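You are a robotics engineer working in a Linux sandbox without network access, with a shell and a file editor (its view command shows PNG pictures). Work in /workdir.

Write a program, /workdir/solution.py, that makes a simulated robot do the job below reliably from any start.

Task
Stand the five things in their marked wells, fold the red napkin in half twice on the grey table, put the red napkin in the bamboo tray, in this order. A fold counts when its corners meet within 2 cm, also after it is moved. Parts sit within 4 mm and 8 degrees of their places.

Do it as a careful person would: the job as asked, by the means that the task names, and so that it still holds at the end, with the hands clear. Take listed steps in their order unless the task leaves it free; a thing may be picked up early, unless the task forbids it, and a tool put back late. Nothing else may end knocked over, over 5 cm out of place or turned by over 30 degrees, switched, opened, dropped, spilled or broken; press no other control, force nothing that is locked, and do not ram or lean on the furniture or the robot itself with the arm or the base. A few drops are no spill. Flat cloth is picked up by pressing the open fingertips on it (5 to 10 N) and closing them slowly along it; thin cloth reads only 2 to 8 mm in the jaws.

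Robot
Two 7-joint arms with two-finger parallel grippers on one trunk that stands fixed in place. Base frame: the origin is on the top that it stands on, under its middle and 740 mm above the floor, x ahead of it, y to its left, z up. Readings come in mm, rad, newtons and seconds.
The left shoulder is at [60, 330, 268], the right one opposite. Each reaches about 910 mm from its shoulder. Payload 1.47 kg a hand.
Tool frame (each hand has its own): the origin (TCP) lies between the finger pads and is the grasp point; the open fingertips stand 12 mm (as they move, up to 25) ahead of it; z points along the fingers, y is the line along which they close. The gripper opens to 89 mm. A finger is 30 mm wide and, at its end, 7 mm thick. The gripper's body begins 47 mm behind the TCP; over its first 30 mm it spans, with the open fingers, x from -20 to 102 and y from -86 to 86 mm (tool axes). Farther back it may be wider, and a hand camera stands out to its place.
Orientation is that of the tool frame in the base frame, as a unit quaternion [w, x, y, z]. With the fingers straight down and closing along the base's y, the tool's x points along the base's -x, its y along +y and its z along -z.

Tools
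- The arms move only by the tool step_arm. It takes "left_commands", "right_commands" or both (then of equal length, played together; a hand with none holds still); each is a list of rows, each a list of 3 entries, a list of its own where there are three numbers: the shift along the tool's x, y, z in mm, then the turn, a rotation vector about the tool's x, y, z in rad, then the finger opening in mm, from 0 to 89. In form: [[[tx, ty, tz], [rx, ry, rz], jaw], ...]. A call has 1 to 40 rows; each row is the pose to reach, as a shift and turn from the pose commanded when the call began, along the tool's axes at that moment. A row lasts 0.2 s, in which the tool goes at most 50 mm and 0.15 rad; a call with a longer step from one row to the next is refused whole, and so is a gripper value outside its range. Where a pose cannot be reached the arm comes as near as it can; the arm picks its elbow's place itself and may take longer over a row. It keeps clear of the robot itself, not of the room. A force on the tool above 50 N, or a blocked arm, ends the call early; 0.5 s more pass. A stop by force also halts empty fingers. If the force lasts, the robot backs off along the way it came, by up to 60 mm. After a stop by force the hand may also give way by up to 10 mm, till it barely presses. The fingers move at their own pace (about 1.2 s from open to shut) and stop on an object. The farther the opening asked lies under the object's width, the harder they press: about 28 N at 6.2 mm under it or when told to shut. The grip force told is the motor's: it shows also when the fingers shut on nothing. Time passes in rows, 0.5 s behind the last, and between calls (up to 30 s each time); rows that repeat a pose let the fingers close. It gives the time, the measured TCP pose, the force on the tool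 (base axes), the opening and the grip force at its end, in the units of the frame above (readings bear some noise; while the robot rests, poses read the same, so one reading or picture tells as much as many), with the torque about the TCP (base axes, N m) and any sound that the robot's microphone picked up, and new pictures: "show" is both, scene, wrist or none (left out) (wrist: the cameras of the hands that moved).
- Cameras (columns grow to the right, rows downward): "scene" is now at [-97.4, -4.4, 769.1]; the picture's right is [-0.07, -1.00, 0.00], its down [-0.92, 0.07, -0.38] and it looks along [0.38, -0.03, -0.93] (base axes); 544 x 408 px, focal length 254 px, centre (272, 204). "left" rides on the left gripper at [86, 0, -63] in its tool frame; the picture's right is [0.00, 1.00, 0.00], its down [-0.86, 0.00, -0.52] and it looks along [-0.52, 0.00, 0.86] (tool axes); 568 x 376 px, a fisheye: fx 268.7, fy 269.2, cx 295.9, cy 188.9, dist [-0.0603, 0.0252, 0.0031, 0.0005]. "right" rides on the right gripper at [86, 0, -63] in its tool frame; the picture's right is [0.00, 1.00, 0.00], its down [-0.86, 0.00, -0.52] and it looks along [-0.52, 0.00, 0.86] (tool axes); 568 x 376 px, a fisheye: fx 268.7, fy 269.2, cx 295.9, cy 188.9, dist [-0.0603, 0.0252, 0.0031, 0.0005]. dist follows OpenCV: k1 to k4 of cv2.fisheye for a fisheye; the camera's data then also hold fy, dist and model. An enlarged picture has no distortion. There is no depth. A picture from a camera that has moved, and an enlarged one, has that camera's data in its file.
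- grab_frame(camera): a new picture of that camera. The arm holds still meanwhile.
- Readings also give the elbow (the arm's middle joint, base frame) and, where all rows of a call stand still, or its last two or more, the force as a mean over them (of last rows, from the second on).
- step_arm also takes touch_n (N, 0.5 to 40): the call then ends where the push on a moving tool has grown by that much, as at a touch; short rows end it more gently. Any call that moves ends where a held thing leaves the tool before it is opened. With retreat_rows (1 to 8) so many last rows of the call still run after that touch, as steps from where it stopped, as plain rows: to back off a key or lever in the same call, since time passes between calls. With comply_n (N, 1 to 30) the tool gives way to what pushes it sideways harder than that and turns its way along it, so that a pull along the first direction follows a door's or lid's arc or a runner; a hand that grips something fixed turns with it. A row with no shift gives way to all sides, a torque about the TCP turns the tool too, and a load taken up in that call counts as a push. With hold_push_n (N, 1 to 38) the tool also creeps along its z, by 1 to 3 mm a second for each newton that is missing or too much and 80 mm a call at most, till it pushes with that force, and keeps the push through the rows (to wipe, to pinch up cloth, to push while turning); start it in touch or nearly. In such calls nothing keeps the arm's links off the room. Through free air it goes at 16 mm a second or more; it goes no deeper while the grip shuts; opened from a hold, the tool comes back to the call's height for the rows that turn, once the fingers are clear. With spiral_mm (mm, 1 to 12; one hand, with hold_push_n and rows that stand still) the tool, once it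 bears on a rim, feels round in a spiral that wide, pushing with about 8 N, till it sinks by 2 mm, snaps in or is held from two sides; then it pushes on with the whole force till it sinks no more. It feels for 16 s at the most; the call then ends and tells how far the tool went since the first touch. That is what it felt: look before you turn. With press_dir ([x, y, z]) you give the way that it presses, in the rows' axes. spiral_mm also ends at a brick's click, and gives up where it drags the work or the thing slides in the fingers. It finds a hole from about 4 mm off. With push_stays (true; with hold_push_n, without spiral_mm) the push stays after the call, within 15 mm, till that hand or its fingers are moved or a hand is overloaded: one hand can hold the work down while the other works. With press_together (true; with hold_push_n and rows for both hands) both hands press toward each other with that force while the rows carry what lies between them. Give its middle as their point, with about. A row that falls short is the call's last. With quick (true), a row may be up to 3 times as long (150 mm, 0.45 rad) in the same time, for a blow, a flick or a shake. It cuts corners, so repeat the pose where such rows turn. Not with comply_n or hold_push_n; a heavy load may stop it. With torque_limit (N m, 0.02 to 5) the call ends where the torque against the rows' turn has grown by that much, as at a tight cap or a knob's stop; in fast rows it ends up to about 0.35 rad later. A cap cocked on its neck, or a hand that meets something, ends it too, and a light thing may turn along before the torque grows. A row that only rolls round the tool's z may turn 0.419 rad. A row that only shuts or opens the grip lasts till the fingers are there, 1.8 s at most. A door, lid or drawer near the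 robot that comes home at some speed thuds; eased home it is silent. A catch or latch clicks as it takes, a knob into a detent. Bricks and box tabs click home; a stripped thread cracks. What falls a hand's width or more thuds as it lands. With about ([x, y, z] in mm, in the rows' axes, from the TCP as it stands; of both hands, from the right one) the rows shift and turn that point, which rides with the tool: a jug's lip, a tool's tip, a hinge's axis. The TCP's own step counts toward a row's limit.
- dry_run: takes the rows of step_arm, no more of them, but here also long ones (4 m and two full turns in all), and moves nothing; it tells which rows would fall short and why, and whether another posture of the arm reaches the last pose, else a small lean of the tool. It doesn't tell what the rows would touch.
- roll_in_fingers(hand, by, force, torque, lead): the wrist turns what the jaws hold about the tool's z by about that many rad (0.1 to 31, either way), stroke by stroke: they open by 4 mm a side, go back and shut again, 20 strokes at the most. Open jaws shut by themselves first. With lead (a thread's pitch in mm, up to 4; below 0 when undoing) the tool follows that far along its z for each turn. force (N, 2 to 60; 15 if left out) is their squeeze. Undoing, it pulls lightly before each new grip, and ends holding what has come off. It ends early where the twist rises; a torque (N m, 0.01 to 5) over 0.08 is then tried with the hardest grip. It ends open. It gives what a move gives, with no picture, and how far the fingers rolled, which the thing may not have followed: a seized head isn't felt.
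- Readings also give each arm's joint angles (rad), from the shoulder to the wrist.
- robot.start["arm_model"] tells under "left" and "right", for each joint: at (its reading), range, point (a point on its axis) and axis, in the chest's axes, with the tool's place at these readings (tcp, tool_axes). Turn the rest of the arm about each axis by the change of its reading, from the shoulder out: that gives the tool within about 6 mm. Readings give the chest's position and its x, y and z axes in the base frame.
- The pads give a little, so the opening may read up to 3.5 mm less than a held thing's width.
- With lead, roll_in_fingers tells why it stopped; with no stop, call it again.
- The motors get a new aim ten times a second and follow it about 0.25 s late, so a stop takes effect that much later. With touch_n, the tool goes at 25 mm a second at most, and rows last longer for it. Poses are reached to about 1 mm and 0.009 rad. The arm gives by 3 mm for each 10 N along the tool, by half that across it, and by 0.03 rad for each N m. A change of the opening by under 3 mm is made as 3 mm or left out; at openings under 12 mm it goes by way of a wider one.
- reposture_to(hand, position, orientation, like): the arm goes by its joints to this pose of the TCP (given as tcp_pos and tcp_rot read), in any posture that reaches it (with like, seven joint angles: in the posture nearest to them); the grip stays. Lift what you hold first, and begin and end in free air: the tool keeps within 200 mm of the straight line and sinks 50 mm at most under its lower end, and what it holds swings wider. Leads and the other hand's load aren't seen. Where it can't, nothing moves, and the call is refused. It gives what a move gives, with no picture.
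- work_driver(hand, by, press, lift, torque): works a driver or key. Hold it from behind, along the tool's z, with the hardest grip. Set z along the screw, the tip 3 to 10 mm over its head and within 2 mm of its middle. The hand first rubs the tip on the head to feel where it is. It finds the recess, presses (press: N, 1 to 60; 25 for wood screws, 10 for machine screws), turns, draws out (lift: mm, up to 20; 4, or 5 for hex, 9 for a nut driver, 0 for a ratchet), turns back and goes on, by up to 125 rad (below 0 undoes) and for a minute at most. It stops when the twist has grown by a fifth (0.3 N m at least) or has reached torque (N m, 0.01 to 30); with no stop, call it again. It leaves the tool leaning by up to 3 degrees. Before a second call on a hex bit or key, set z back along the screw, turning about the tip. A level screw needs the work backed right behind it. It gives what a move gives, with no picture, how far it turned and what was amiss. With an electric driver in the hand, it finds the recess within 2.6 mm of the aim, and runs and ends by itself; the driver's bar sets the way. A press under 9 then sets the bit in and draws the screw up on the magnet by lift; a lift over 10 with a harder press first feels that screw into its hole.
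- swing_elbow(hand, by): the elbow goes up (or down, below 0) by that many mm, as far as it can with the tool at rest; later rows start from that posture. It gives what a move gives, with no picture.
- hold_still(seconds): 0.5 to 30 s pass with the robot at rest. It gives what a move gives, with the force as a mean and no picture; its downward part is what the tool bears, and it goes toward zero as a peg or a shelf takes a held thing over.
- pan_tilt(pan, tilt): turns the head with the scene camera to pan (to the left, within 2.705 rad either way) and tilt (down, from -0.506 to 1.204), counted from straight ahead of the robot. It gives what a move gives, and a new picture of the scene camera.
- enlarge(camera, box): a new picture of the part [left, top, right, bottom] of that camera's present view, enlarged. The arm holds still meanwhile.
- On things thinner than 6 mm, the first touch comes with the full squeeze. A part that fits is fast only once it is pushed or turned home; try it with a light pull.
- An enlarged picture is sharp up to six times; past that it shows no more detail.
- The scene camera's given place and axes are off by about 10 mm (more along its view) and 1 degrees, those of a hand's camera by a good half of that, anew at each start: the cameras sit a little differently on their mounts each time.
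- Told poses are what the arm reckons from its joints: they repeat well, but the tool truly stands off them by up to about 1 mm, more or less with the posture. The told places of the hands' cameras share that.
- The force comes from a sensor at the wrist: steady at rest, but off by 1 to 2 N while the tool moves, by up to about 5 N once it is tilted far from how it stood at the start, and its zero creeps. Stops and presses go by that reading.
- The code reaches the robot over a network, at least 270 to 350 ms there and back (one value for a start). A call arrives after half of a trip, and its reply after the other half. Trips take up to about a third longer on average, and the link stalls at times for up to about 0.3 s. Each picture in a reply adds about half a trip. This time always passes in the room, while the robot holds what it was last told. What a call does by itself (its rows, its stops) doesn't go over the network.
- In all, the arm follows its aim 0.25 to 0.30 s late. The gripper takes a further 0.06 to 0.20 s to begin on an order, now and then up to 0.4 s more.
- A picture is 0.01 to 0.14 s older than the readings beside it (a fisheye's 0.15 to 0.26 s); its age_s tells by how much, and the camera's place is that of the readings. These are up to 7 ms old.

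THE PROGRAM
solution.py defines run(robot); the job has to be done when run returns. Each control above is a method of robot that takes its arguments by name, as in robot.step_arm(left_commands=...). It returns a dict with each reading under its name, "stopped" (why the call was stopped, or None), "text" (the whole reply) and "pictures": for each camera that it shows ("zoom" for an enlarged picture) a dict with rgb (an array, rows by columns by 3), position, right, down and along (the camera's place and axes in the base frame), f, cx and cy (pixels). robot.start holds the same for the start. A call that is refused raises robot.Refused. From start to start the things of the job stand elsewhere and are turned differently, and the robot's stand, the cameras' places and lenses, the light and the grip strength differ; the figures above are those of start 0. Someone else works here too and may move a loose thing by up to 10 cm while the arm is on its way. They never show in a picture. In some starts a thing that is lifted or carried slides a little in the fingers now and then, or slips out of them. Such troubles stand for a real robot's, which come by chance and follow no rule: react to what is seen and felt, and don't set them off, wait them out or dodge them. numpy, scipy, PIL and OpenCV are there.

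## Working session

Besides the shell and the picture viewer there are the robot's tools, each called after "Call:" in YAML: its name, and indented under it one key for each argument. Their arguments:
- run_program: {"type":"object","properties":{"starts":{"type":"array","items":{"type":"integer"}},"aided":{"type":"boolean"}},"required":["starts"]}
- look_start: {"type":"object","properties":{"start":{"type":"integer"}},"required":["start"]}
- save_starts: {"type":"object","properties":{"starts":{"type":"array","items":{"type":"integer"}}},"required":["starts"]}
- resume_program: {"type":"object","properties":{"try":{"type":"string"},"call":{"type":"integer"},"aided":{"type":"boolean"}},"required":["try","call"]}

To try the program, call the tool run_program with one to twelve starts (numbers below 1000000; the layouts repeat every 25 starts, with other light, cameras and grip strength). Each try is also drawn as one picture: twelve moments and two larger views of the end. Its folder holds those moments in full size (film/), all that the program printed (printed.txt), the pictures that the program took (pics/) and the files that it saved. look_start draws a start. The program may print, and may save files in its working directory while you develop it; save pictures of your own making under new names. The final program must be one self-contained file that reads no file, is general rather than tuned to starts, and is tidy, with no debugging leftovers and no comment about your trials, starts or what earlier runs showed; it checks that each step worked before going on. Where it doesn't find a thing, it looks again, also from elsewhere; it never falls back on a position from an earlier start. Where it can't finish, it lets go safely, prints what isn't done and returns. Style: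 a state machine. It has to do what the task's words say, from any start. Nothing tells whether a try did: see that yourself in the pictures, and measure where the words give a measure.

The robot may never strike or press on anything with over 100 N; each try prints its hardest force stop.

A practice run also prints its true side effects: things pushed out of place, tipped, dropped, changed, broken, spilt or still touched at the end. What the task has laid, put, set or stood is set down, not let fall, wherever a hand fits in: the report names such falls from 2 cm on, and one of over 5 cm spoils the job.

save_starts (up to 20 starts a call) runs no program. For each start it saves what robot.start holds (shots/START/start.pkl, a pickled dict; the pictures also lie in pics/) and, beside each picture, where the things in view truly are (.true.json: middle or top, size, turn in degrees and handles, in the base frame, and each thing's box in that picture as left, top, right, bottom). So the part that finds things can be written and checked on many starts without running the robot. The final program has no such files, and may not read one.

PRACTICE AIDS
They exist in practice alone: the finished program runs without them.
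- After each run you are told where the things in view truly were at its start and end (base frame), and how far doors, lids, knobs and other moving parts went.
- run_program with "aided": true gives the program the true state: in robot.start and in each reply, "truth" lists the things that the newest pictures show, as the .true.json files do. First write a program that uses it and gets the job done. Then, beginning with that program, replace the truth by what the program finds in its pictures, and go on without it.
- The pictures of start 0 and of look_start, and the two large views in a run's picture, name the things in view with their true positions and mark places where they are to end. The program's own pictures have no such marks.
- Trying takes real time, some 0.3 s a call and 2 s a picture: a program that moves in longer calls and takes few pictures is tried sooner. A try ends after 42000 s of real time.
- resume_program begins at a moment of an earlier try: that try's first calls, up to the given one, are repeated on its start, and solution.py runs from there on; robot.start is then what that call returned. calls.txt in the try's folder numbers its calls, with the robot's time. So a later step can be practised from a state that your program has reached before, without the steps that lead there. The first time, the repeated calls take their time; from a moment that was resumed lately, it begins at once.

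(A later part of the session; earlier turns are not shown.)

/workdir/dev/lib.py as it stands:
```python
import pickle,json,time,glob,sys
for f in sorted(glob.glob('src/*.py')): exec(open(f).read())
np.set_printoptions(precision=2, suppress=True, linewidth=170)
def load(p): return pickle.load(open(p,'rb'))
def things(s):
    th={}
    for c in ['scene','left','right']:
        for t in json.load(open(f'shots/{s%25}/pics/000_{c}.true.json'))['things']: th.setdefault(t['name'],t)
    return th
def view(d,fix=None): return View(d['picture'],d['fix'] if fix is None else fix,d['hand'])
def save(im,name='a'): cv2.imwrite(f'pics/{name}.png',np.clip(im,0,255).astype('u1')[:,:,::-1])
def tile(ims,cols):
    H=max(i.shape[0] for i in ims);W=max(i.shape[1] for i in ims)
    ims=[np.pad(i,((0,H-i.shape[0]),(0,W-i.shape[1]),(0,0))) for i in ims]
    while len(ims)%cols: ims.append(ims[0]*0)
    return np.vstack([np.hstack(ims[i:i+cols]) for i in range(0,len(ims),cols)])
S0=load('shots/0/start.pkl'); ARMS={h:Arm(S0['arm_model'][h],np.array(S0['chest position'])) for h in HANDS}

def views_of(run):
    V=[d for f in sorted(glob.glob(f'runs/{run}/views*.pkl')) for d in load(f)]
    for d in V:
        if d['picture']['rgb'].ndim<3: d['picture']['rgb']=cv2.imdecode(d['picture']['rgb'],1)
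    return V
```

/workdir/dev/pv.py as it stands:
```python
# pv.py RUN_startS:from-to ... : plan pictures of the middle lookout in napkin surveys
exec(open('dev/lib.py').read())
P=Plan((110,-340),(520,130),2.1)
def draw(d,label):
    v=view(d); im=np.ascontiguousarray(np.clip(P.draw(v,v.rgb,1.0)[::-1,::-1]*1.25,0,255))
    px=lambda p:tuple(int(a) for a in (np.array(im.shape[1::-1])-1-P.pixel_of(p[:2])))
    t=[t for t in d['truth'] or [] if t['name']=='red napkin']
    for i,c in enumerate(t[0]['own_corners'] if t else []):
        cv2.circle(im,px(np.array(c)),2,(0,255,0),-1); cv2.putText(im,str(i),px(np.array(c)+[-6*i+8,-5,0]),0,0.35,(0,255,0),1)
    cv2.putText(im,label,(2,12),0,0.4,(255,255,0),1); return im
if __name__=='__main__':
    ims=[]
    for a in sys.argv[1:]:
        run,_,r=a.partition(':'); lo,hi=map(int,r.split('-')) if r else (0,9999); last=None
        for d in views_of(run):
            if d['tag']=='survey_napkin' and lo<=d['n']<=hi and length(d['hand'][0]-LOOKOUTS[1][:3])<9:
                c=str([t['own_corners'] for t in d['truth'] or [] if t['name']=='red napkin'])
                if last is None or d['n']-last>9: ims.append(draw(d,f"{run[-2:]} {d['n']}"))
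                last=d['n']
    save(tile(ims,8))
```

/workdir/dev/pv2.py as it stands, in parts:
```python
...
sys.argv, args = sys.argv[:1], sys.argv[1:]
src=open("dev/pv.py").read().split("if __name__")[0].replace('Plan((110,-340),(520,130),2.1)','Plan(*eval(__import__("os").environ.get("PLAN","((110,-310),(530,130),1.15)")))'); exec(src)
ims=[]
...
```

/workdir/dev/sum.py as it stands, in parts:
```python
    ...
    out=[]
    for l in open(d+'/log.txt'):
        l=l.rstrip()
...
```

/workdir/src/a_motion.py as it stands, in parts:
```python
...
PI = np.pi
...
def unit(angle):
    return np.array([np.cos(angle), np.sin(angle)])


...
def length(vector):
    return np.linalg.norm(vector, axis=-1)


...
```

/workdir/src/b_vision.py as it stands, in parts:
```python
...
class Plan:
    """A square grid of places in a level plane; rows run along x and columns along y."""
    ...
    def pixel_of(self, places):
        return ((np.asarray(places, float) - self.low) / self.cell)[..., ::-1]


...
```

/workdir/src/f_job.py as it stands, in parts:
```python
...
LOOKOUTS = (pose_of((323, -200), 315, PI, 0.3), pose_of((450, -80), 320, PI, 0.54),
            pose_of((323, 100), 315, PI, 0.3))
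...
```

Call:
run_program:
  starts: [1,2,3,4,5,6,7,8,11,13]
  aided: true

```text
start 1: the program ran to its end; ended at 745 s after 313 calls; force stops 0; side effects: none; picture: runs/057_start1/film.png
truly, at the start (base frame, mm): salt shaker middle [380.0, -248.0, 32.0], turned -126.0 degrees; pepper shaker middle [379.0, -371.0, 32.0], turned 136.0 degrees; oil cruet middle [308.0, -409.0, 38.0], turned -138.0 degrees; toothpick case middle [303.0, -322.0, 36.0], turned -84.0 degrees; water cup middle [202.0, -228.0, 36.0], turned -104.0 degrees; red napkin middle [281.0, -71.0, 18.0], its own corners [[257.0, -121.0, 1.0], [161.0, -75.0, 22.0], [219.0, 52.0, 1.0], [417.0, -102.0, 1.0]], 37% lying open; grey table top [153.0, -15.0, 0.0], turned -90.0 degrees; taste tray top [341.0, 270.0, 5.0], turned 90.0 degrees; hand grip middle [285.0, -560.0, 6.0], turned 90.0 degrees; bamboo tray middle [301.0, 270.0, 10.0], turned 90.0 degrees; seed catcher middle [285.0, -655.0, 10.0], turned 90.0 degrees; cap nut middle [195.0, -555.0, 9.0], turned -90.0 degrees; juice cup middle [285.0, -745.0, 20.0], turned 90.0 degrees; crossbar middle [205.0, -685.0, 9.0], turned 90.0 degrees
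truly, at the end (base frame, mm): salt shaker middle [189.0, 169.0, 37.0], turned -109.0 degrees; pepper shaker middle [188.0, 216.0, 37.0], turned 174.0 degrees; oil cruet middle [187.0, 263.0, 43.0], turned -90.0 degrees; toothpick case middle [188.0, 308.0, 41.0], turned -135.0 degrees; water cup middle [187.0, 359.0, 41.0], turned -108.0 degrees; red napkin middle [310.0, -143.0, 8.0], its own corners [[371.0, 71.0, 1.0], [421.0, -213.0, 1.0], [176.0, -269.0, 7.0], [292.0, -87.0, 11.0]], 59% lying open; grey table top [153.0, -15.0, 0.0], turned -90.0 degrees; taste tray top [340.0, 270.0, 5.0], turned 90.0 degrees; red mailer left inner wall middle [345.0, 624.0, 2.0], turned to 0.0 degrees (shut 90.0, open 0.0); red mailer left wall top middle [345.0, 657.0, 2.0], turned to 0.0 degrees (shut 90.0, open 0.0); red mailer left outer wall middle [345.0, 691.0, 2.0], turned to -0.0 degrees (shut 90.0, open 0.0); red mailer left front ear middle [426.0, 702.0, 2.0], turned to -0.0 degrees (shut 90.0, open 0.0); sea salt tin middle [301.0, 525.0, 9.0], turned 176.0 degrees; red mailer left back ear middle [263.0, 702.0, 2.0], turned to 0.0 degrees (shut 90.0, open 0.0); red mailer middle [345.0, 810.0, 2.0], turned 90.0 degrees; red mailer front wall middle [427.0, 810.0, 2.0], turned to 0.0 degrees (shut 90.0, open 0.0)
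truly, parts that move: red mailer left wall top turns from 90 (shut) to 0 (open) degrees: 0 at the start, 0 to 0 on the way, 0 at the end; red mailer left inner wall turns from 90 (shut) to 0 (open) degrees: 0 at the start, 0 to 0 on the way, 0 at the end; red mailer left outer wall turns from 90 (shut) to 0 (open) degrees: -0 at the start, -0 to -0 on the way, -0 at the end; red mailer left front ear turns from 90 (shut) to 0 (open) degrees: -0 at the start, -0 to -0 on the way, -0 at the end; red mailer front wall turns from 90 (shut) to 0 (open) degrees: 0 at the start, 0 to 0 on the way, 0 at the end; red mailer left back ear turns from 90 (shut) to 0 (open) degrees: 0 at the start, 0 to 0 on the way, 0 at the end; red mailer lid turns from 90 (shut) to 0 (open) degrees: -0 at the start, -0 to -0 on the way, -0 at the end

start 2: the program ran to its end; ended at 627 s after 326 calls; force stops 0; side effects: none; picture: runs/057_start2/film.png
truly, at the start (base frame, mm): salt shaker middle [344.0, -422.0, 32.0], turned -141.0 degrees; pepper shaker middle [369.0, -235.0, 32.0], turned -122.0 degrees; oil cruet middle [199.0, -296.0, 38.0], turned 159.0 degrees; toothpick case middle [265.0, -324.0, 36.0], turned 90.0 degrees; water cup middle [337.0, -334.0, 36.0], turned 65.0 degrees; red napkin middle [306.0, -74.0, 18.0], its own corners [[309.0, -138.0, 1.0], [192.0, -49.0, 37.0], [224.0, 13.0, 1.0], [421.0, -91.0, 1.0]], 32% lying open; grey table top [153.0, -15.0, 0.0], turned -90.0 degrees; taste tray top [341.0, 270.0, 5.0], turned 90.0 degrees; hand grip middle [285.0, -560.0, 6.0], turned 90.0 degrees; seed catcher middle [285.0, -655.0, 10.0], turned 90.0 degrees; cap nut middle [195.0, -555.0, 9.0], turned -90.0 degrees; juice cup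 middle [285.0, -745.0, 20.0], turned 90.0 degrees; crossbar middle [205.0, -685.0, 9.0], turned 90.0 degrees
truly, at the end (base frame, mm): salt shaker middle [187.0, 168.0, 37.0], turned -92.0 degrees; pepper shaker middle [187.0, 215.0, 37.0], turned -108.0 degrees; oil cruet middle [187.0, 263.0, 43.0], turned 170.0 degrees; toothpick case middle [188.0, 309.0, 41.0], turned 145.0 degrees; water cup middle [188.0, 359.0, 41.0], turned 96.0 degrees; red napkin middle [276.0, -97.0, 3.0], its own corners [[426.0, -273.0, 1.0], [200.0, -183.0, 1.0], [133.0, 82.0, 1.0], [413.0, 14.0, 1.0]], 89% lying open; grey table top [153.0, -15.0, 0.0], turned -90.0 degrees; taste tray top [340.0, 270.0, 5.0], turned 90.0 degrees; red mailer left inner wall middle [345.0, 624.0, 2.0], turned to 0.0 degrees (shut 90.0, open 0.0); red mailer left wall top middle [345.0, 657.0, 2.0], turned to 0.0 degrees (shut 90.0, open 0.0); red mailer left outer wall middle [345.0, 691.0, 2.0], turned to -0.0 degrees (shut 90.0, open 0.0); red mailer left front ear middle [426.0, 702.0, 2.0], turned to -0.0 degrees (shut 90.0, open 0.0); sea salt tin middle [301.0, 525.0, 9.0], turned 176.0 degrees; red mailer middle [345.0, 810.0, 2.0], turned 90.0 degrees; red mailer front wall middle [427.0, 810.0, 2.0], turned to 0.0 degrees (shut 90.0, open 0.0); red mailer right front ear middle [426.0, 918.0, 2.0], turned to -0.0 degrees (shut 90.0, open 0.0)
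truly, parts that move: red mailer left wall top turns from 90 (shut) to 0 (open) degrees: 0 at the start, 0 to 0 on the way, 0 at the end; red mailer left inner wall turns from 90 (shut) to 0 (open) degrees: 0 at the start, 0 to 0 on the way, 0 at the end; red mailer left outer wall turns from 90 (shut) to 0 (open) degrees: -0 at the start, -0 to -0 on the way, -0 at the end; red mailer left front ear turns from 90 (shut) to 0 (open) degrees: -0 at the start, -0 to -0 on the way, -0 at the end; red mailer front wall turns from 90 (shut) to 0 (open) degrees: 0 at the start, 0 to 0 on the way, 0 at the end; red mailer left lid wing turns from 90 (shut) to 0 (open) degrees: 0 at the start, 0 to 0 on the way, 0 at the end; red mailer left back ear turns from 90 (shut) to 0 (open) degrees: 0 at the start, 0 to 0 on the way, 0 at the end; red mailer right front ear turns from 90 (shut) to 0 (open) degrees: -0 at the start, -0 to -0 on the way, -0 at the end

start 3: the program ran to its end; ended at 631 s after 290 calls; force stops 0; side effects: none; picture: runs/057_start3/film.png
truly, at the start (base frame, mm): salt shaker middle [305.0, -242.0, 32.0], turned -105.0 degrees; pepper shaker middle [420.0, -136.0, 32.0], turned -98.0 degrees; oil cruet middle [434.0, -238.0, 38.0], turned -70.0 degrees; toothpick case middle [164.0, -179.0, 36.0], turned 111.0 degrees; water cup middle [248.0, -344.0, 36.0], turned -140.0 degrees; red napkin middle [308.0, -49.0, 18.0], its own corners [[294.0, -97.0, 1.0], [199.0, -58.0, 10.0], [226.0, 35.0, 1.0], [438.0, -57.0, 1.0]], 32% lying open; grey table top [154.0, 35.0, 0.0], turned -90.0 degrees; taste tray top [341.0, 320.0, 5.0], turned 90.0 degrees; hand grip middle [285.0, -510.0, 6.0], turned 90.0 degrees; bamboo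 tray middle [301.0, 320.0, 10.0], turned 90.0 degrees; cap nut middle [195.0, -505.0, 9.0], turned -90.0 degrees; seed catcher middle [285.0, -605.0, 10.0], turned 90.0 degrees; crossbar middle [205.0, -635.0, 9.0], turned 90.0 degrees
truly, at the end (base frame, mm): salt shaker middle [188.0, 219.0, 37.0], turned -94.0 degrees; pepper shaker middle [188.0, 266.0, 37.0], turned -95.0 degrees; oil cruet middle [187.0, 313.0, 43.0], turned -53.0 degrees; toothpick case middle [188.0, 359.0, 41.0], turned 85.0 degrees; water cup middle [188.0, 410.0, 41.0], turned -105.0 degrees; red napkin middle [320.0, 4.0, 8.0], its own corners [[290.0, -197.0, 1.0], [171.0, 4.0, 1.0], [362.0, -34.0, 4.0], [396.0, -7.0, 1.0]], 51% lying open; grey table top [154.0, 35.0, 0.0], turned -90.0 degrees; taste tray top [340.0, 320.0, 5.0], turned 90.0 degrees; red mailer left inner wall middle [345.0, 674.0, 2.0], turned to 0.0 degrees (shut 90.0, open 0.0); sea salt tin middle [301.0, 575.0, 9.0], turned 176.0 degrees; red mailer left wall top middle [345.0, 707.0, 2.0], turned to 0.0 degrees (shut 90.0, open 0.0); red mailer left outer wall middle [345.0, 741.0, 2.0], turned to -0.0 degrees (shut 90.0, open 0.0); red mailer left front ear middle [426.0, 752.0, 2.0], turned to -0.0 degrees (shut 90.0, open 0.0); red mailer left back ear middle [263.0, 752.0, 2.0], turned to 0.0 degrees (shut 90.0, open 0.0); red mailer left lid wing middle [180.0, 761.0, 2.0], turned to 0.0 degrees (shut 90.0, open 0.0); red mailer middle [345.0, 860.0, 2.0], turned 90.0 degrees
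truly, parts that move: red mailer left inner wall turns from 90 (shut) to 0 (open) degrees: 0 at the start, 0 to 0 on the way, 0 at the end; red mailer left wall top turns from 90 (shut) to 0 (open) degrees: 0 at the start, 0 to 0 on the way, 0 at the end; red mailer left outer wall turns from 90 (shut) to 0 (open) degrees: -0 at the start, -0 to -0 on the way, -0 at the end; red mailer left front ear turns from 90 (shut) to 0 (open) degrees: -0 at the start, -0 to -0 on the way, -0 at the end; red mailer front wall turns from 90 (shut) to 0 (open) degrees: 0 at the start, 0 to 0 on the way, 0 at the end; red mailer left back ear turns from 90 (shut) to 0 (open) degrees: 0 at the start, 0 to 0 on the way, 0 at the end; red mailer left lid wing turns from 90 (shut) to 0 (open) degrees: 0 at the start, 0 to 0 on the way, 0 at the end; red mailer lid turns from 90 (shut) to 0 (open) degrees: -0 at the start, -0 to -0 on the way, -0 at the end

start 4: the program ran to its end; ended at 654 s after 339 calls; force stops 0; side effects: none; picture: runs/057_start4/film.png
truly, at the start (base frame, mm): salt shaker middle [196.0, -393.0, 32.0], turned -167.0 degrees; pepper shaker middle [302.0, -407.0, 32.0], turned 54.0 degrees; oil cruet middle [305.0, -344.0, 38.0], turned 80.0 degrees; toothpick case middle [472.0, -392.0, 36.0], turned -77.0 degrees; water cup middle [267.0, -251.0, 36.0], turned -92.0 degrees; red napkin middle [316.0, -94.0, 19.0], its own corners [[304.0, -132.0, 1.0], [221.0, -126.0, 17.0], [270.0, 28.0, 1.0], [414.0, -113.0, 1.0]], 33% lying open; grey table top [153.0, -15.0, 0.0], turned -90.0 degrees; taste tray top [341.0, 270.0, 5.0], turned 90.0 degrees; hand grip middle [285.0, -560.0, 6.0], turned 90.0 degrees; seed catcher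 middle [285.0, -655.0, 10.0], turned 90.0 degrees; cap nut middle [195.0, -555.0, 9.0], turned -90.0 degrees; crossbar middle [205.0, -685.0, 9.0], turned 90.0 degrees; juice cup middle [285.0, -745.0, 20.0], turned 90.0 degrees; star nut middle [148.0, -675.0, 9.0], turned -90.0 degrees; washer middle [85.0, -551.0, 17.0], turned 90.0 degrees; press spindle middle [85.0, -650.0, 49.0], turned 90.0 degrees
truly, at the end (base frame, mm): salt shaker middle [186.0, 169.0, 37.0], turned -110.0 degrees; pepper shaker middle [186.0, 215.0, 37.0], turned 103.0 degrees; oil cruet middle [187.0, 264.0, 43.0], turned 108.0 degrees; toothpick case middle [186.0, 309.0, 41.0], turned -37.0 degrees; water cup middle [187.0, 359.0, 41.0], turned -82.0 degrees; red napkin middle [377.0, -151.0, 22.0], its own corners [[465.0, -176.0, 1.0], [295.0, -175.0, 1.0], [369.0, -95.0, 1.0], [383.0, -113.0, 1.0]], 17% lying open; grey table top [153.0, -15.0, 0.0], turned -90.0 degrees; taste tray top [339.0, 270.0, 5.0], turned 90.0 degrees; red mailer left inner wall middle [345.0, 624.0, 2.0], turned to 0.0 degrees (shut 90.0, open 0.0); red mailer left wall top middle [345.0, 657.0, 2.0], turned to 0.0 degrees (shut 90.0, open 0.0); red mailer left outer wall middle [345.0, 691.0, 2.0], turned to -0.0 degrees (shut 90.0, open 0.0); red mailer left front ear middle [426.0, 702.0, 2.0], turned to -0.0 degrees (shut 90.0, open 0.0); sea salt tin middle [301.0, 525.0, 9.0], turned 176.0 degrees; red mailer left back ear middle [263.0, 702.0, 2.0], turned to 0.0 degrees (shut 90.0, open 0.0); red mailer middle [345.0, 810.0, 2.0], turned 90.0 degrees; red mailer front wall middle [427.0, 810.0, 2.0], turned to 0.0 degrees (shut 90.0, open 0.0)
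truly, parts that move: red mailer left wall top turns from 90 (shut) to 0 (open) degrees: 0 at the start, 0 to 0 on the way, 0 at the end; red mailer left inner wall turns from 90 (shut) to 0 (open) degrees: 0 at the start, 0 to 0 on the way, 0 at the end; red mailer left outer wall turns from 90 (shut) to 0 (open) degrees: -0 at the start, -0 to -0 on the way, -0 at the end; red mailer left front ear turns from 90 (shut) to 0 (open) degrees: -0 at the start, -0 to -0 on the way, -0 at the end; red mailer front wall turns from 90 (shut) to 0 (open) degrees: 0 at the start, 0 to 0 on the way, 0 at the end; red mailer left lid wing turns from 90 (shut) to 0 (open) degrees: 0 at the start, 0 to 0 on the way, 0 at the end; red mailer left back ear turns from 90 (shut) to 0 (open) degrees: 0 at the start, 0 to 0 on the way, 0 at the end

start 5: the program ran to its end; ended at 669 s after 306 calls; force stops 0; side effects: none; picture: runs/057_start5/film.png
truly, at the start (base frame, mm): salt shaker middle [387.0, -272.0, 32.0], turned 15.0 degrees; pepper shaker middle [179.0, -304.0, 32.0], turned 64.0 degrees; oil cruet middle [314.0, -231.0, 38.0], turned -174.0 degrees; toothpick case middle [444.0, -383.0, 36.0], turned 26.0 degrees; water cup middle [285.0, -350.0, 36.0], turned -155.0 degrees; red napkin middle [240.0, -18.0, 18.0], its own corners [[216.0, -39.0, 1.0], [161.0, 62.0, 30.0], [245.0, 92.0, 1.0], [302.0, -74.0, 1.0]], 28% lying open; grey table top [154.0, 35.0, 0.0], turned -90.0 degrees; taste tray top [340.0, 320.0, 5.0], turned 90.0 degrees; hand grip middle [286.0, -510.0, 6.0], turned 90.0 degrees; cap nut middle [196.0, -505.0, 9.0], turned -90.0 degrees; bamboo tray middle [300.0, 320.0, 10.0], turned 90.0 degrees; seed catcher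 middle [285.0, -605.0, 10.0], turned 90.0 degrees; washer middle [86.0, -501.0, 17.0], turned 90.0 degrees; crossbar middle [206.0, -635.0, 9.0], turned 90.0 degrees
truly, at the end (base frame, mm): salt shaker middle [186.0, 219.0, 37.0], turned 36.0 degrees; pepper shaker middle [186.0, 265.0, 37.0], turned 68.0 degrees; oil cruet middle [186.0, 313.0, 43.0], turned -133.0 degrees; toothpick case middle [186.0, 358.0, 41.0], turned 64.0 degrees; water cup middle [187.0, 409.0, 41.0], turned -119.0 degrees; red napkin middle [356.0, -72.0, 8.0], its own corners [[258.0, -165.0, 15.0], [290.0, 90.0, 1.0], [232.0, -93.0, 36.0], [469.0, -247.0, 18.0]], 48% lying open; grey table top [154.0, 35.0, 0.0], turned -90.0 degrees; taste tray top [339.0, 319.0, 5.0], turned 90.0 degrees; red mailer left inner wall middle [344.0, 674.0, 2.0], turned to 0.0 degrees (shut 90.0, open 0.0); sea salt tin middle [301.0, 575.0, 9.0], turned 176.0 degrees; red mailer left wall top middle [344.0, 707.0, 2.0], turned to 0.0 degrees (shut 90.0, open 0.0); red mailer left outer wall middle [344.0, 741.0, 2.0], turned to -0.0 degrees (shut 90.0, open 0.0); red mailer left front ear middle [426.0, 752.0, 2.0], turned to -0.0 degrees (shut 90.0, open 0.0); red mailer left back ear middle [263.0, 752.0, 2.0], turned to 0.0 degrees (shut 90.0, open 0.0); red mailer left lid wing middle [180.0, 761.0, 2.0], turned to 0.0 degrees (shut 90.0, open 0.0); red mailer middle [344.0, 860.0, 2.0], turned 90.0 degrees
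truly, parts that move: red mailer left inner wall turns from 90 (shut) to 0 (open) degrees: 0 at the start, 0 to 0 on the way, 0 at the end; red mailer left outer wall turns from 90 (shut) to 0 (open) degrees: -0 at the start, -0 to -0 on the way, -0 at the end; red mailer left front ear turns from 90 (shut) to 0 (open) degrees: -0 at the start, -0 to -0 on the way, -0 at the end; red mailer left lid wing turns from 90 (shut) to 0 (open) degrees: 0 at the start, 0 to 0 on the way, 0 at the end; red mailer lid turns from 90 (shut) to 0 (open) degrees: -0 at the start, -0 to -0 on the way, -0 at the end; red mailer tuck flap turns from 90 (shut) to 0 (open) degrees: -0 at the start, -0 to -0 on the way, -0 at the end; red mailer left wall top turns from 90 (shut) to 0 (open) degrees: 0 at the start, 0 to 0 on the way, 0 at the end; red mailer left back ear turns from 90 (shut) to 0 (open) degrees: 0 at the start, 0 to 0 on the way, 0 at the end

start 6: the program ran to its end; ended at 693 s after 305 calls; force stops 0; side effects: none; picture: runs/057_start6/film.png
truly, at the start (base frame, mm): salt shaker middle [256.0, -214.0, 32.0], turned -48.0 degrees; pepper shaker middle [241.0, -385.0, 32.0], turned 180.0 degrees; oil cruet middle [483.0, -285.0, 38.0], turned -176.0 degrees; toothpick case middle [355.0, -371.0, 36.0], turned 91.0 degrees; water cup middle [357.0, -280.0, 36.0], turned -101.0 degrees; red napkin middle [279.0, -53.0, 17.0], its own corners [[253.0, -73.0, 1.0], [168.0, -18.0, 22.0], [262.0, 68.0, 1.0], [386.0, -140.0, 1.0]], 35% lying open; grey table top [153.0, -15.0, 0.0], turned -90.0 degrees; taste tray top [340.0, 270.0, 5.0], turned 90.0 degrees; crossbar middle [205.0, -685.0, 9.0], turned 90.0 degrees; seed catcher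 middle [285.0, -655.0, 10.0], turned 90.0 degrees; juice cup middle [285.0, -745.0, 20.0], turned 90.0 degrees; spacer tube middle [85.0, -705.0, 53.0], turned 90.0 degrees; press spindle middle [85.0, -650.0, 49.0], turned 90.0 degrees; star nut middle [148.0, -675.0, 9.0], turned -90.0 degrees; spacer tube middle [85.0, -755.0, 53.0], turned 90.0 degrees; star nut middle [148.0, -750.0, 9.0], turned -90.0 degrees
truly, at the end (base frame, mm): salt shaker middle [188.0, 169.0, 37.0], turned -48.0 degrees; pepper shaker middle [187.0, 215.0, 37.0], turned -132.0 degrees; oil cruet middle [187.0, 264.0, 43.0], turned -151.0 degrees; toothpick case middle [188.0, 309.0, 41.0], turned 130.0 degrees; water cup middle [188.0, 359.0, 41.0], turned -80.0 degrees; red napkin middle [312.0, -124.0, 5.0], its own corners [[467.0, 36.0, 1.0], [192.0, -66.0, 1.0], [175.0, -278.0, 13.0], [461.0, -224.0, 1.0]], 70% lying open; grey table top [153.0, -15.0, 0.0], turned -90.0 degrees; taste tray top [340.0, 270.0, 5.0], turned 90.0 degrees; red mailer left inner wall middle [344.0, 624.0, 2.0], turned to 0.0 degrees (shut 90.0, open 0.0); red mailer left wall top middle [344.0, 657.0, 2.0], turned to 0.0 degrees (shut 90.0, open 0.0); red mailer left outer wall middle [344.0, 691.0, 2.0], turned to -0.0 degrees (shut 90.0, open 0.0); red mailer left front ear middle [426.0, 702.0, 2.0], turned to -0.0 degrees (shut 90.0, open 0.0); sea salt tin middle [300.0, 525.0, 9.0], turned 176.0 degrees; red mailer left back ear middle [263.0, 702.0, 2.0], turned to 0.0 degrees (shut 90.0, open 0.0); red mailer middle [344.0, 810.0, 2.0], turned 90.0 degrees; red mailer front wall middle [427.0, 810.0, 2.0], turned to 0.0 degrees (shut 90.0, open 0.0)
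truly, parts that move: red mailer left wall top turns from 90 (shut) to 0 (open) degrees: 0 at the start, 0 to 0 on the way, 0 at the end; red mailer left inner wall turns from 90 (shut) to 0 (open) degrees: 0 at the start, 0 to 0 on the way, 0 at the end; red mailer left outer wall turns from 90 (shut) to 0 (open) degrees: -0 at the start, -0 to -0 on the way, -0 at the end; red mailer left front ear turns from 90 (shut) to 0 (open) degrees: -0 at the start, -0 to -0 on the way, -0 at the end; red mailer front wall turns from 90 (shut) to 0 (open) degrees: 0 at the start, 0 to 0 on the way, 0 at the end; red mailer left back ear turns from 90 (shut) to 0 (open) degrees: 0 at the start, 0 to 0 on the way, 0 at the end; red mailer tuck flap turns from 90 (shut) to 0 (open) degrees: -0 at the start, -0 to -0 on the way, -0 at the end

start 7: the program ran to its end; ended at 662 s after 304 calls; force stops 0; side effects: none; picture: runs/057_start7/film.png
truly, at the start (base frame, mm): salt shaker middle [355.0, -298.0, 32.0], turned 17.0 degrees; pepper shaker middle [384.0, -381.0, 32.0], turned 168.0 degrees; oil cruet middle [393.0, -236.0, 38.0], turned 55.0 degrees; toothpick case middle [455.0, -361.0, 36.0], turned 88.0 degrees; water cup middle [139.0, -132.0, 36.0], turned 132.0 degrees; red napkin middle [291.0, -56.0, 18.0], its own corners [[255.0, -86.0, 1.0], [198.0, 1.0, 20.0], [290.0, 53.0, 1.0], [357.0, -121.0, 1.0]], 31% lying open; grey table top [153.0, -15.0, 0.0], turned -90.0 degrees; taste tray top [341.0, 270.0, 5.0], turned 90.0 degrees; hand grip middle [285.0, -560.0, 6.0], turned 90.0 degrees; cap nut middle [195.0, -555.0, 9.0], turned -90.0 degrees
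truly, at the end (base frame, mm): salt shaker middle [185.0, 178.0, 37.0], turned 43.0 degrees; pepper shaker middle [184.0, 224.0, 37.0], turned -151.0 degrees; oil cruet middle [184.0, 272.0, 43.0], turned -9.0 degrees; toothpick case middle [183.0, 317.0, 41.0], turned 116.0 degrees; water cup middle [183.0, 368.0, 41.0], turned 95.0 degrees; red napkin middle [264.0, 13.0, 22.0], its own corners [[276.0, 17.0, 2.0], [254.0, 155.0, 32.0], [196.0, 15.0, 1.0], [333.0, -53.0, 22.0]], 23% lying open; grey table top [153.0, -15.0, 0.0], turned -90.0 degrees; taste tray top [337.0, 280.0, 5.0], turned 91.0 degrees; red mailer left inner wall middle [345.0, 624.0, 2.0], turned to 0.0 degrees (shut 90.0, open 0.0); red mailer left wall top middle [345.0, 657.0, 2.0], turned to 0.0 degrees (shut 90.0, open 0.0); red mailer left outer wall middle [345.0, 691.0, 2.0], turned to -0.0 degrees (shut 90.0, open 0.0); red mailer left front ear middle [426.0, 702.0, 2.0], turned to -0.0 degrees (shut 90.0, open 0.0); sea salt tin middle [301.0, 525.0, 9.0], turned 176.0 degrees; red mailer left back ear middle [263.0, 702.0, 2.0], turned to 0.0 degrees (shut 90.0, open 0.0); red mailer middle [345.0, 810.0, 2.0], turned 90.0 degrees; red mailer front wall middle [427.0, 810.0, 2.0], turned to 0.0 degrees (shut 90.0, open 0.0)
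truly, parts that move: red mailer left back ear turns from 90 (shut) to 0 (open) degrees: 0 at the start, 0 to 0 on the way, 0 at the end; red mailer front wall turns from 90 (shut) to 0 (open) degrees: 0 at the start, 0 to 0 on the way, 0 at the end; red mailer left lid wing turns from 90 (shut) to 0 (open) degrees: 0 at the start, 0 to 0 on the way, 0 at the end; red mailer back wall turns from 90 (shut) to 0 (open) degrees: -0 at the start, -0 to -0 on the way, -0 at the end; red mailer lid turns from 90 (shut) to 0 (open) degrees: -0 at the start, -0 to -0 on the way, -0 at the end; red mailer right front ear turns from 90 (shut) to 0 (open) degrees: -0 at the start, -0 to -0 on the way, -0 at the end; red mailer left inner wall turns from 90 (shut) to 0 (open) degrees: 0 at the start, 0 to 0 on the way, 0 at the end; red mailer left wall top turns from 90 (shut) to 0 (open) degrees: 0 at the start, 0 to 0 on the way, 0 at the end

start 8: the program ran to its end; ended at 717 s after 319 calls; force stops 0; side effects: none; picture: runs/057_start8/film.png
truly, at the start (base frame, mm): salt shaker middle [255.0, -314.0, 32.0], turned -114.0 degrees; pepper shaker middle [393.0, -235.0, 32.0], turned 30.0 degrees; oil cruet middle [312.0, -353.0, 38.0], turned 17.0 degrees; toothpick case middle [306.0, -231.0, 36.0], turned 55.0 degrees; water cup middle [155.0, -264.0, 36.0], turned 50.0 degrees; red napkin middle [236.0, -56.0, 18.0], its own corners [[212.0, -80.0, 1.0], [140.0, -20.0, 19.0], [221.0, 57.0, 1.0], [342.0, -143.0, 1.0]], 31% lying open; grey table top [153.0, -15.0, 0.0], turned -90.0 degrees; taste tray top [341.0, 270.0, 5.0], turned 90.0 degrees; bamboo tray middle [301.0, 270.0, 10.0], turned 90.0 degrees; hand grip middle [285.0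, -560.0, 6.0], turned 90.0 degrees; cap nut middle [195.0, -555.0, 9.0], turned -90.0 degrees
truly, at the end (base frame, mm): salt shaker middle [188.0, 169.0, 37.0], turned -88.0 degrees; pepper shaker middle [188.0, 216.0, 37.0], turned 41.0 degrees; oil cruet middle [188.0, 263.0, 43.0], turned 38.0 degrees; toothpick case middle [188.0, 309.0, 41.0], turned 24.0 degrees; water cup middle [187.0, 360.0, 41.0], turned -9.0 degrees; red napkin middle [270.0, -72.0, 4.0], its own corners [[403.0, -232.0, 1.0], [164.0, -177.0, 1.0], [140.0, 107.0, 5.0], [261.0, 24.0, 1.0]], 76% lying open; grey table top [153.0, -15.0, 0.0], turned -90.0 degrees; taste tray top [340.0, 270.0, 5.0], turned 90.0 degrees; red mailer left inner wall middle [345.0, 624.0, 2.0], turned to 0.0 degrees (shut 90.0, open 0.0); red mailer left wall top middle [345.0, 657.0, 2.0], turned to 0.0 degrees (shut 90.0, open 0.0); red mailer left outer wall middle [345.0, 691.0, 2.0], turned to -0.0 degrees (shut 90.0, open 0.0); red mailer left front ear middle [426.0, 702.0, 2.0], turned to -0.0 degrees (shut 90.0, open 0.0); sea salt tin middle [301.0, 525.0, 9.0], turned 176.0 degrees; red mailer left back ear middle [263.0, 702.0, 2.0], turned to 0.0 degrees (shut 90.0, open 0.0); red mailer middle [345.0, 810.0, 2.0], turned 90.0 degrees; red mailer front wall middle [427.0, 810.0, 2.0], turned to 0.0 degrees (shut 90.0, open 0.0)
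truly, parts that move: red mailer left inner wall turns from 90 (shut) to 0 (open) degrees: 0 at the start, 0 to 0 on the way, 0 at the end; red mailer left front ear turns from 90 (shut) to 0 (open) degrees: -0 at the start, -0 to -0 on the way, -0 at the end; red mailer left lid wing turns from 90 (shut) to 0 (open) degrees: 0 at the start, 0 to 0 on the way, 0 at the end; red mailer back wall turns from 90 (shut) to 0 (open) degrees: -0 at the start, -0 to -0 on the way, -0 at the end; red mailer lid turns from 90 (shut) to 0 (open) degrees: -0 at the start, -0 to -0 on the way, -0 at the end; red mailer right outer wall turns from 90 (shut) to 0 (open) degrees: -0 at the start, -0 to -0 on the way, -0 at the end; red mailer right back ear turns from 90 (shut) to 0 (open) degrees: 0 at the start, 0 to 0 on the way, 0 at the end; red mailer left wall top turns from 90 (shut) to 0 (open) degrees: 0 at the start, 0 to 0 on the way, 0 at the end

start 11: the program ran to its end; ended at 686 s after 314 calls; force stops 0; side effects: none; picture: runs/057_start11/film.png
truly, at the start (base frame, mm): salt shaker middle [318.0, -351.0, 32.0], turned 96.0 degrees; pepper shaker middle [449.0, -274.0, 32.0], turned 166.0 degrees; oil cruet middle [257.0, -265.0, 38.0], turned 100.0 degrees; toothpick case middle [441.0, -345.0, 36.0], turned -108.0 degrees; water cup middle [212.0, -386.0, 36.0], turned 164.0 degrees; red napkin middle [261.0, -110.0, 19.0], its own corners [[250.0, -168.0, 1.0], [146.0, -79.0, 30.0], [213.0, 8.0, 1.0], [392.0, -174.0, 4.0]], 33% lying open; grey table top [153.0, -65.0, 0.0], turned -90.0 degrees; taste tray top [341.0, 220.0, 5.0], turned 90.0 degrees; hand grip middle [285.0, -610.0, 6.0], turned 90.0 degrees; cap nut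 middle [195.0, -605.0, 9.0], turned -90.0 degrees; seed catcher middle [285.0, -705.0, 10.0], turned 90.0 degrees; bamboo tray middle [301.0, 220.0, 10.0], turned 90.0 degrees
truly, at the end (base frame, mm): salt shaker middle [189.0, 120.0, 37.0], turned 131.0 degrees; pepper shaker middle [188.0, 166.0, 37.0], turned -172.0 degrees; oil cruet middle [188.0, 214.0, 43.0], turned 113.0 degrees; toothpick case middle [187.0, 259.0, 41.0], turned -75.0 degrees; water cup middle [188.0, 310.0, 41.0], turned -144.0 degrees; red napkin middle [343.0, -59.0, 10.0], its own corners [[399.0, -253.0, 1.0], [257.0, -94.0, 1.0], [329.0, -15.0, 26.0], [501.0, 52.0, 1.0]], 51% lying open; grey table top [153.0, -65.0, 0.0], turned -90.0 degrees; taste tray top [341.0, 220.0, 5.0], turned 90.0 degrees; red mailer left outer wall middle [345.0, 641.0, 2.0], turned to -0.0 degrees (shut 90.0, open 0.0); red mailer left wall top middle [345.0, 607.0, 2.0], turned to 0.0 degrees (shut 90.0, open 0.0); red mailer left front ear middle [426.0, 652.0, 2.0], turned to -0.0 degrees (shut 90.0, open 0.0); red mailer left inner wall middle [345.0, 574.0, 2.0], turned to 0.0 degrees (shut 90.0, open 0.0); red mailer left back ear middle [263.0, 652.0, 2.0], turned to 0.0 degrees (shut 90.0, open 0.0); red mailer middle [345.0, 760.0, 2.0], turned 90.0 degrees; red mailer front wall middle [427.0, 760.0, 2.0], turned to 0.0 degrees (shut 90.0, open 0.0); red mailer back wall middle [261.0, 760.0, 2.0], turned to -0.0 degrees (shut 90.0, open 0.0)
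truly, parts that move: red mailer front wall turns from 90 (shut) to 0 (open) degrees: 0 at the start, 0 to 0 on the way, 0 at the end; red mailer back wall turns from 90 (shut) to 0 (open) degrees: -0 at the start, -0 to -0 on the way, -0 at the end; red mailer left lid wing turns from 90 (shut) to 0 (open) degrees: 0 at the start, 0 to 0 on the way, 0 at the end; red mailer lid turns from 90 (shut) to 0 (open) degrees: -0 at the start, -0 to -0 on the way, -0 at the end; red mailer tuck flap turns from 90 (shut) to 0 (open) degrees: -0 at the start, -0 to -0 on the way, -0 at the end; red mailer left outer wall turns from 90 (shut) to 0 (open) degrees: -0 at the start, -0 to -0 on the way, -0 at the end; red mailer left wall top turns from 90 (shut) to 0 (open) degrees: 0 at the start, 0 to 0 on the way, 0 at the end; red mailer left front ear turns from 90 (shut) to 0 (open) degrees: -0 at the start, -0 to -0 on the way, -0 at the end

start 13: the program ran to its end; ended at 703 s after 318 calls; force stops 0; side effects: none; picture: runs/057_start13/film.png
truly, at the start (base frame, mm): salt shaker middle [341.0, -261.0, 32.0], turned -125.0 degrees; pepper shaker middle [218.0, -204.0, 32.0], turned -9.0 degrees; oil cruet middle [374.0, -450.0, 38.0], turned 9.0 degrees; toothpick case middle [188.0, -428.0, 36.0], turned 8.0 degrees; water cup middle [416.0, -346.0, 36.0], turned 105.0 degrees; red napkin middle [249.0, -69.0, 17.0], its own corners [[226.0, -95.0, 1.0], [147.0, -51.0, 20.0], [232.0, 50.0, 1.0], [335.0, -126.0, 1.0]], 31% lying open; grey table top [154.0, -15.0, 0.0], turned -90.0 degrees; taste tray top [340.0, 270.0, 5.0], turned 90.0 degrees; hand grip middle [286.0, -560.0, 6.0], turned 90.0 degrees; seed catcher middle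 [285.0, -655.0, 10.0], turned 90.0 degrees; cap nut middle [196.0, -555.0, 9.0], turned -90.0 degrees; bamboo tray middle [300.0, 270.0, 10.0], turned 90.0 degrees; juice cup middle [286.0, -745.0, 20.0], turned 90.0 degrees; crossbar middle [206.0, -685.0, 9.0], turned 90.0 degrees
truly, at the end (base frame, mm): salt shaker middle [188.0, 169.0, 37.0], turned -108.0 degrees; pepper shaker middle [188.0, 215.0, 37.0], turned -16.0 degrees; oil cruet middle [187.0, 263.0, 43.0], turned 61.0 degrees; toothpick case middle [187.0, 308.0, 41.0], turned 78.0 degrees; water cup middle [188.0, 359.0, 41.0], turned 143.0 degrees; red napkin middle [303.0, -75.0, 1.0], its own corners [[135.0, -234.0, 1.0], [140.0, 93.0, 3.0], [475.0, 90.0, 1.0], [400.0, -178.0, 1.0]], 95% lying open; grey table top [154.0, -15.0, 0.0], turned -90.0 degrees; taste tray top [340.0, 269.0, 5.0], turned 90.0 degrees; red mailer left inner wall middle [344.0, 624.0, 2.0], turned to 0.0 degrees (shut 90.0, open 0.0); red mailer left wall top middle [344.0, 657.0, 2.0], turned to 0.0 degrees (shut 90.0, open 0.0); red mailer left outer wall middle [344.0, 691.0, 2.0], turned to -0.0 degrees (shut 90.0, open 0.0); red mailer left front ear middle [426.0, 702.0, 2.0], turned to -0.0 degrees (shut 90.0, open 0.0); sea salt tin middle [301.0, 525.0, 9.0], turned 176.0 degrees; red mailer left back ear middle [263.0, 702.0, 2.0], turned to 0.0 degrees (shut 90.0, open 0.0); red mailer middle [344.0, 810.0, 2.0], turned 90.0 degrees; red mailer front wall middle [427.0, 810.0, 2.0], turned to 0.0 degrees (shut 90.0, open 0.0)
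truly, parts that move: red mailer left inner wall turns from 90 (shut) to 0 (open) degrees: 0 at the start, 0 to 0 on the way, 0 at the end; red mailer left wall top turns from 90 (shut) to 0 (open) degrees: 0 at the start, 0 to 0 on the way, 0 at the end; red mailer left outer wall turns from 90 (shut) to 0 (open) degrees: -0 at the start, -0 to -0 on the way, -0 at the end; red mailer left front ear turns from 90 (shut) to 0 (open) degrees: -0 at the start, -0 to -0 on the way, -0 at the end; red mailer left back ear turns from 90 (shut) to 0 (open) degrees: 0 at the start, 0 to 0 on the way, 0 at the end; red mailer front wall turns from 90 (shut) to 0 (open) degrees: 0 at the start, 0 to 0 on the way, 0 at the end
```

```bash
cd /workdir; python3 dev/sum.py 057; python3 - <<'E'
import re
s=open('dev/pv.py').read()
print(len(s))
E
cat > dev/pv3.py <<'E'
# pv3.py RUN [starts]: one row per start, one picture per napkin survey, with the pinches that followed
import sys,re,os,glob
args=sys.argv[1:]; sys.argv=sys.argv[:1]
exec(open('dev/pv.py').read().split("if __name__")[0].replace('Plan((110,-340),(520,130),2.1)','Plan((100,-340),(520,160),float(os.environ.get("CELL",1.9)))'))
rows=[]; N=int(os.environ.get('N',6))
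for d in sorted(glob.glob(f'runs/{args[0]}_*'),key=lambda d:int(d.split('start')[1])):
    s=d.split('start')[1]
    if args[1:] and s not in args[1:]: continue
    pin=[]; n=0
    for l in open(d+'/log.txt'):
        m=re.match(r'STATE \w+ [\d.]+ call (\d+)',l)
        if m: n=int(m[1])
        if l.startswith('   pinch '): pin.append((n,eval(l[l.index('{'):])))
    ims=[]; last=None
    for v in views_of(os.path.basename(d)):
        if v['tag']=='survey_napkin' and length(v['hand'][0]-LOOKOUTS[1][:3])<9:
            if last is None or v['n']-last>9:
                im=draw(v,f"{s} {v['n']}"); px=lambda p:tuple(int(a) for a in (np.array(im.shape[1::-1])-1-P.pixel_of(p[:2])))
                for n,ps in pin:
                    if 0<=n-v['n']<7:
                        for h,p in ps.items():
                            c=np.array(p[0]); u=22*unit(p[1]+PI/2); cv2.line(im,px(c-u),px(c+u),(0,255,255) if h=='left' else (255,255,255),2)
                ims.append(im)
            last=v['n']
    ims=ims[int(os.environ.get('FROM',0)):][:N]
    if ims: rows+=ims+[ims[0]*0]*(N-len(ims))
save(tile(rows,int(os.environ.get('COLS',N))))
E
python3 dev/pv3.py 057 1 2 3 4 5
```

```text
057_start1: +++++ 0.37 SPREAD@163 r:l2rx 0.8 SPREAD@192 r:l1r0 0.84 SPREAD@227 r:l1rx [a hand fell short of its goal@227] LAY_DOWN@238 0.55 SPREAD@257 r:r2 0.38 SPREAD@281 r:lxr1 0.59 SPREAD@312 Not done: the napkin is not folded twice; the napkin is not in the tra
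057_start2: +++++ 0.32 SPREAD@175 r:lxrx 0.78 SPREAD@200 r:lxr0 0.85 SPREAD@225 r:lxr0 [the left arm cannot change its posture: it found no@244] [the tray does not show@247]*** Not done: the napkin is not folded twice; the napkin is not in the tra
057_start3: +++++ 0.32 SPREAD@163 r:l2rx 0.61 SPREAD@189 r:l3rx [stopped in row 15 (left hand): the held thing left @189] 0.61 SPREAD@215 r:l3rx 0.49 SPREAD@241 r:r1 0.37 SPREAD@265 r:lxrx 0.51 SPREAD@290 Not done: the napkin is not folded twice; the napkin is not in the tra
057_start4: +++++ 0.33 SPREAD@188 r:lxr3 [a hand fell short of its goal@188] LAY_DOWN@201 0.17 SPREAD@220 [the napkin is not where it was seen@220] 0.17 SPREAD@239 [the napkin is not where it was seen@239] 0.17 SPREAD@280 [the napkin is not where it was seen@280] 0.17 SPREAD@312 [the napkin is not where it was seen@312] Not done: the napkin is not folded twice; the napkin is not in the tra
057_start5: +++++ 0.28 SPREAD@166 r:l2r3 0.8 SPREAD@197 r:lxrx [a hand fell short of its goal@197] LAY_DOWN@207 0.37 SPREAD@225 r:r2 0.32 SPREAD@248 r:lxr0 [a hand fell short of its goal@248] LAY_DOWN@263 0.23 SPREAD@282 r:r3 0.48 SPREAD@306 Not done: the napkin is not folded twice; the napkin is not in the tra
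057_start6: +++++ 0.35 SPREAD@163 r:l2rx 0.83 SPREAD@189 r:lxr0 [a hand fell short of its goal@189] LAY_DOWN@199 0.41 SPREAD@217 r:r2 0.3 SPREAD@241 r:lxrx 0.34 SPREAD@267 r:l2rx 0.7 SPREAD@305 Not done: the napkin is not folded twice; the napkin is not in the tra
057_start7: +++++ 0.31 SPREAD@163 r:l2r3 0.78 SPREAD@193 r:lxr0 0.78 SPREAD@224 r:l3r2 [a hand fell short of its goal@224] LAY_DOWN@235 0.4 SPREAD@253 r:r1 0.5 SPREAD@277 r:l1rx [stopped in row 19 (right hand): the held thing left@277] LAY_DOWN@285 0.23 SPREAD@304 Not done: the napkin is not folded twice; the napkin is not in the tra
057_start8: +++++ 0.31 SPREAD@163 r:l2rx 0.8 SPREAD@189 r:lxr0 [a hand fell short of its goal@189] LAY_DOWN@210 0.38 SPREAD@229 r:r1 0.42 SPREAD@253 r:lxr0 0.64 SPREAD@278 r:l2r3 0.76 SPREAD@315 Not done: the napkin is not folded twice; the napkin is not in the tra
057_start11: +++++ 0.33 SPREAD@163 r:l2rx 0.88 SPREAD@197 r:l3rx [a hand fell short of its goal@197] LAY_DOWN@207 0.45 SPREAD@225 r:l2 [stopped in row 19 (left hand): the held thing left @225] LAY_DOWN@234 0.25 SPREAD@255 r:lxr3 0.45 SPREAD@289 r:lxr3 0.51 SPREAD@314 Not done: the napkin is not folded twice; the napkin is not in the tra
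057_start13: +++++ 0.31 SPREAD@172 r:l2r3 0.76 SPREAD@206 r:lxr0 [the left arm cannot change its posture: it found no@225] 0.66 SPREAD@241 r:l3r0 0.67 SPREAD@266 r:lxr1 0.79 SPREAD@291 f:l1r2 0.95 SPREAD@316 Not done: the napkin is not folded twice; the napkin is not in the tra
1192
```

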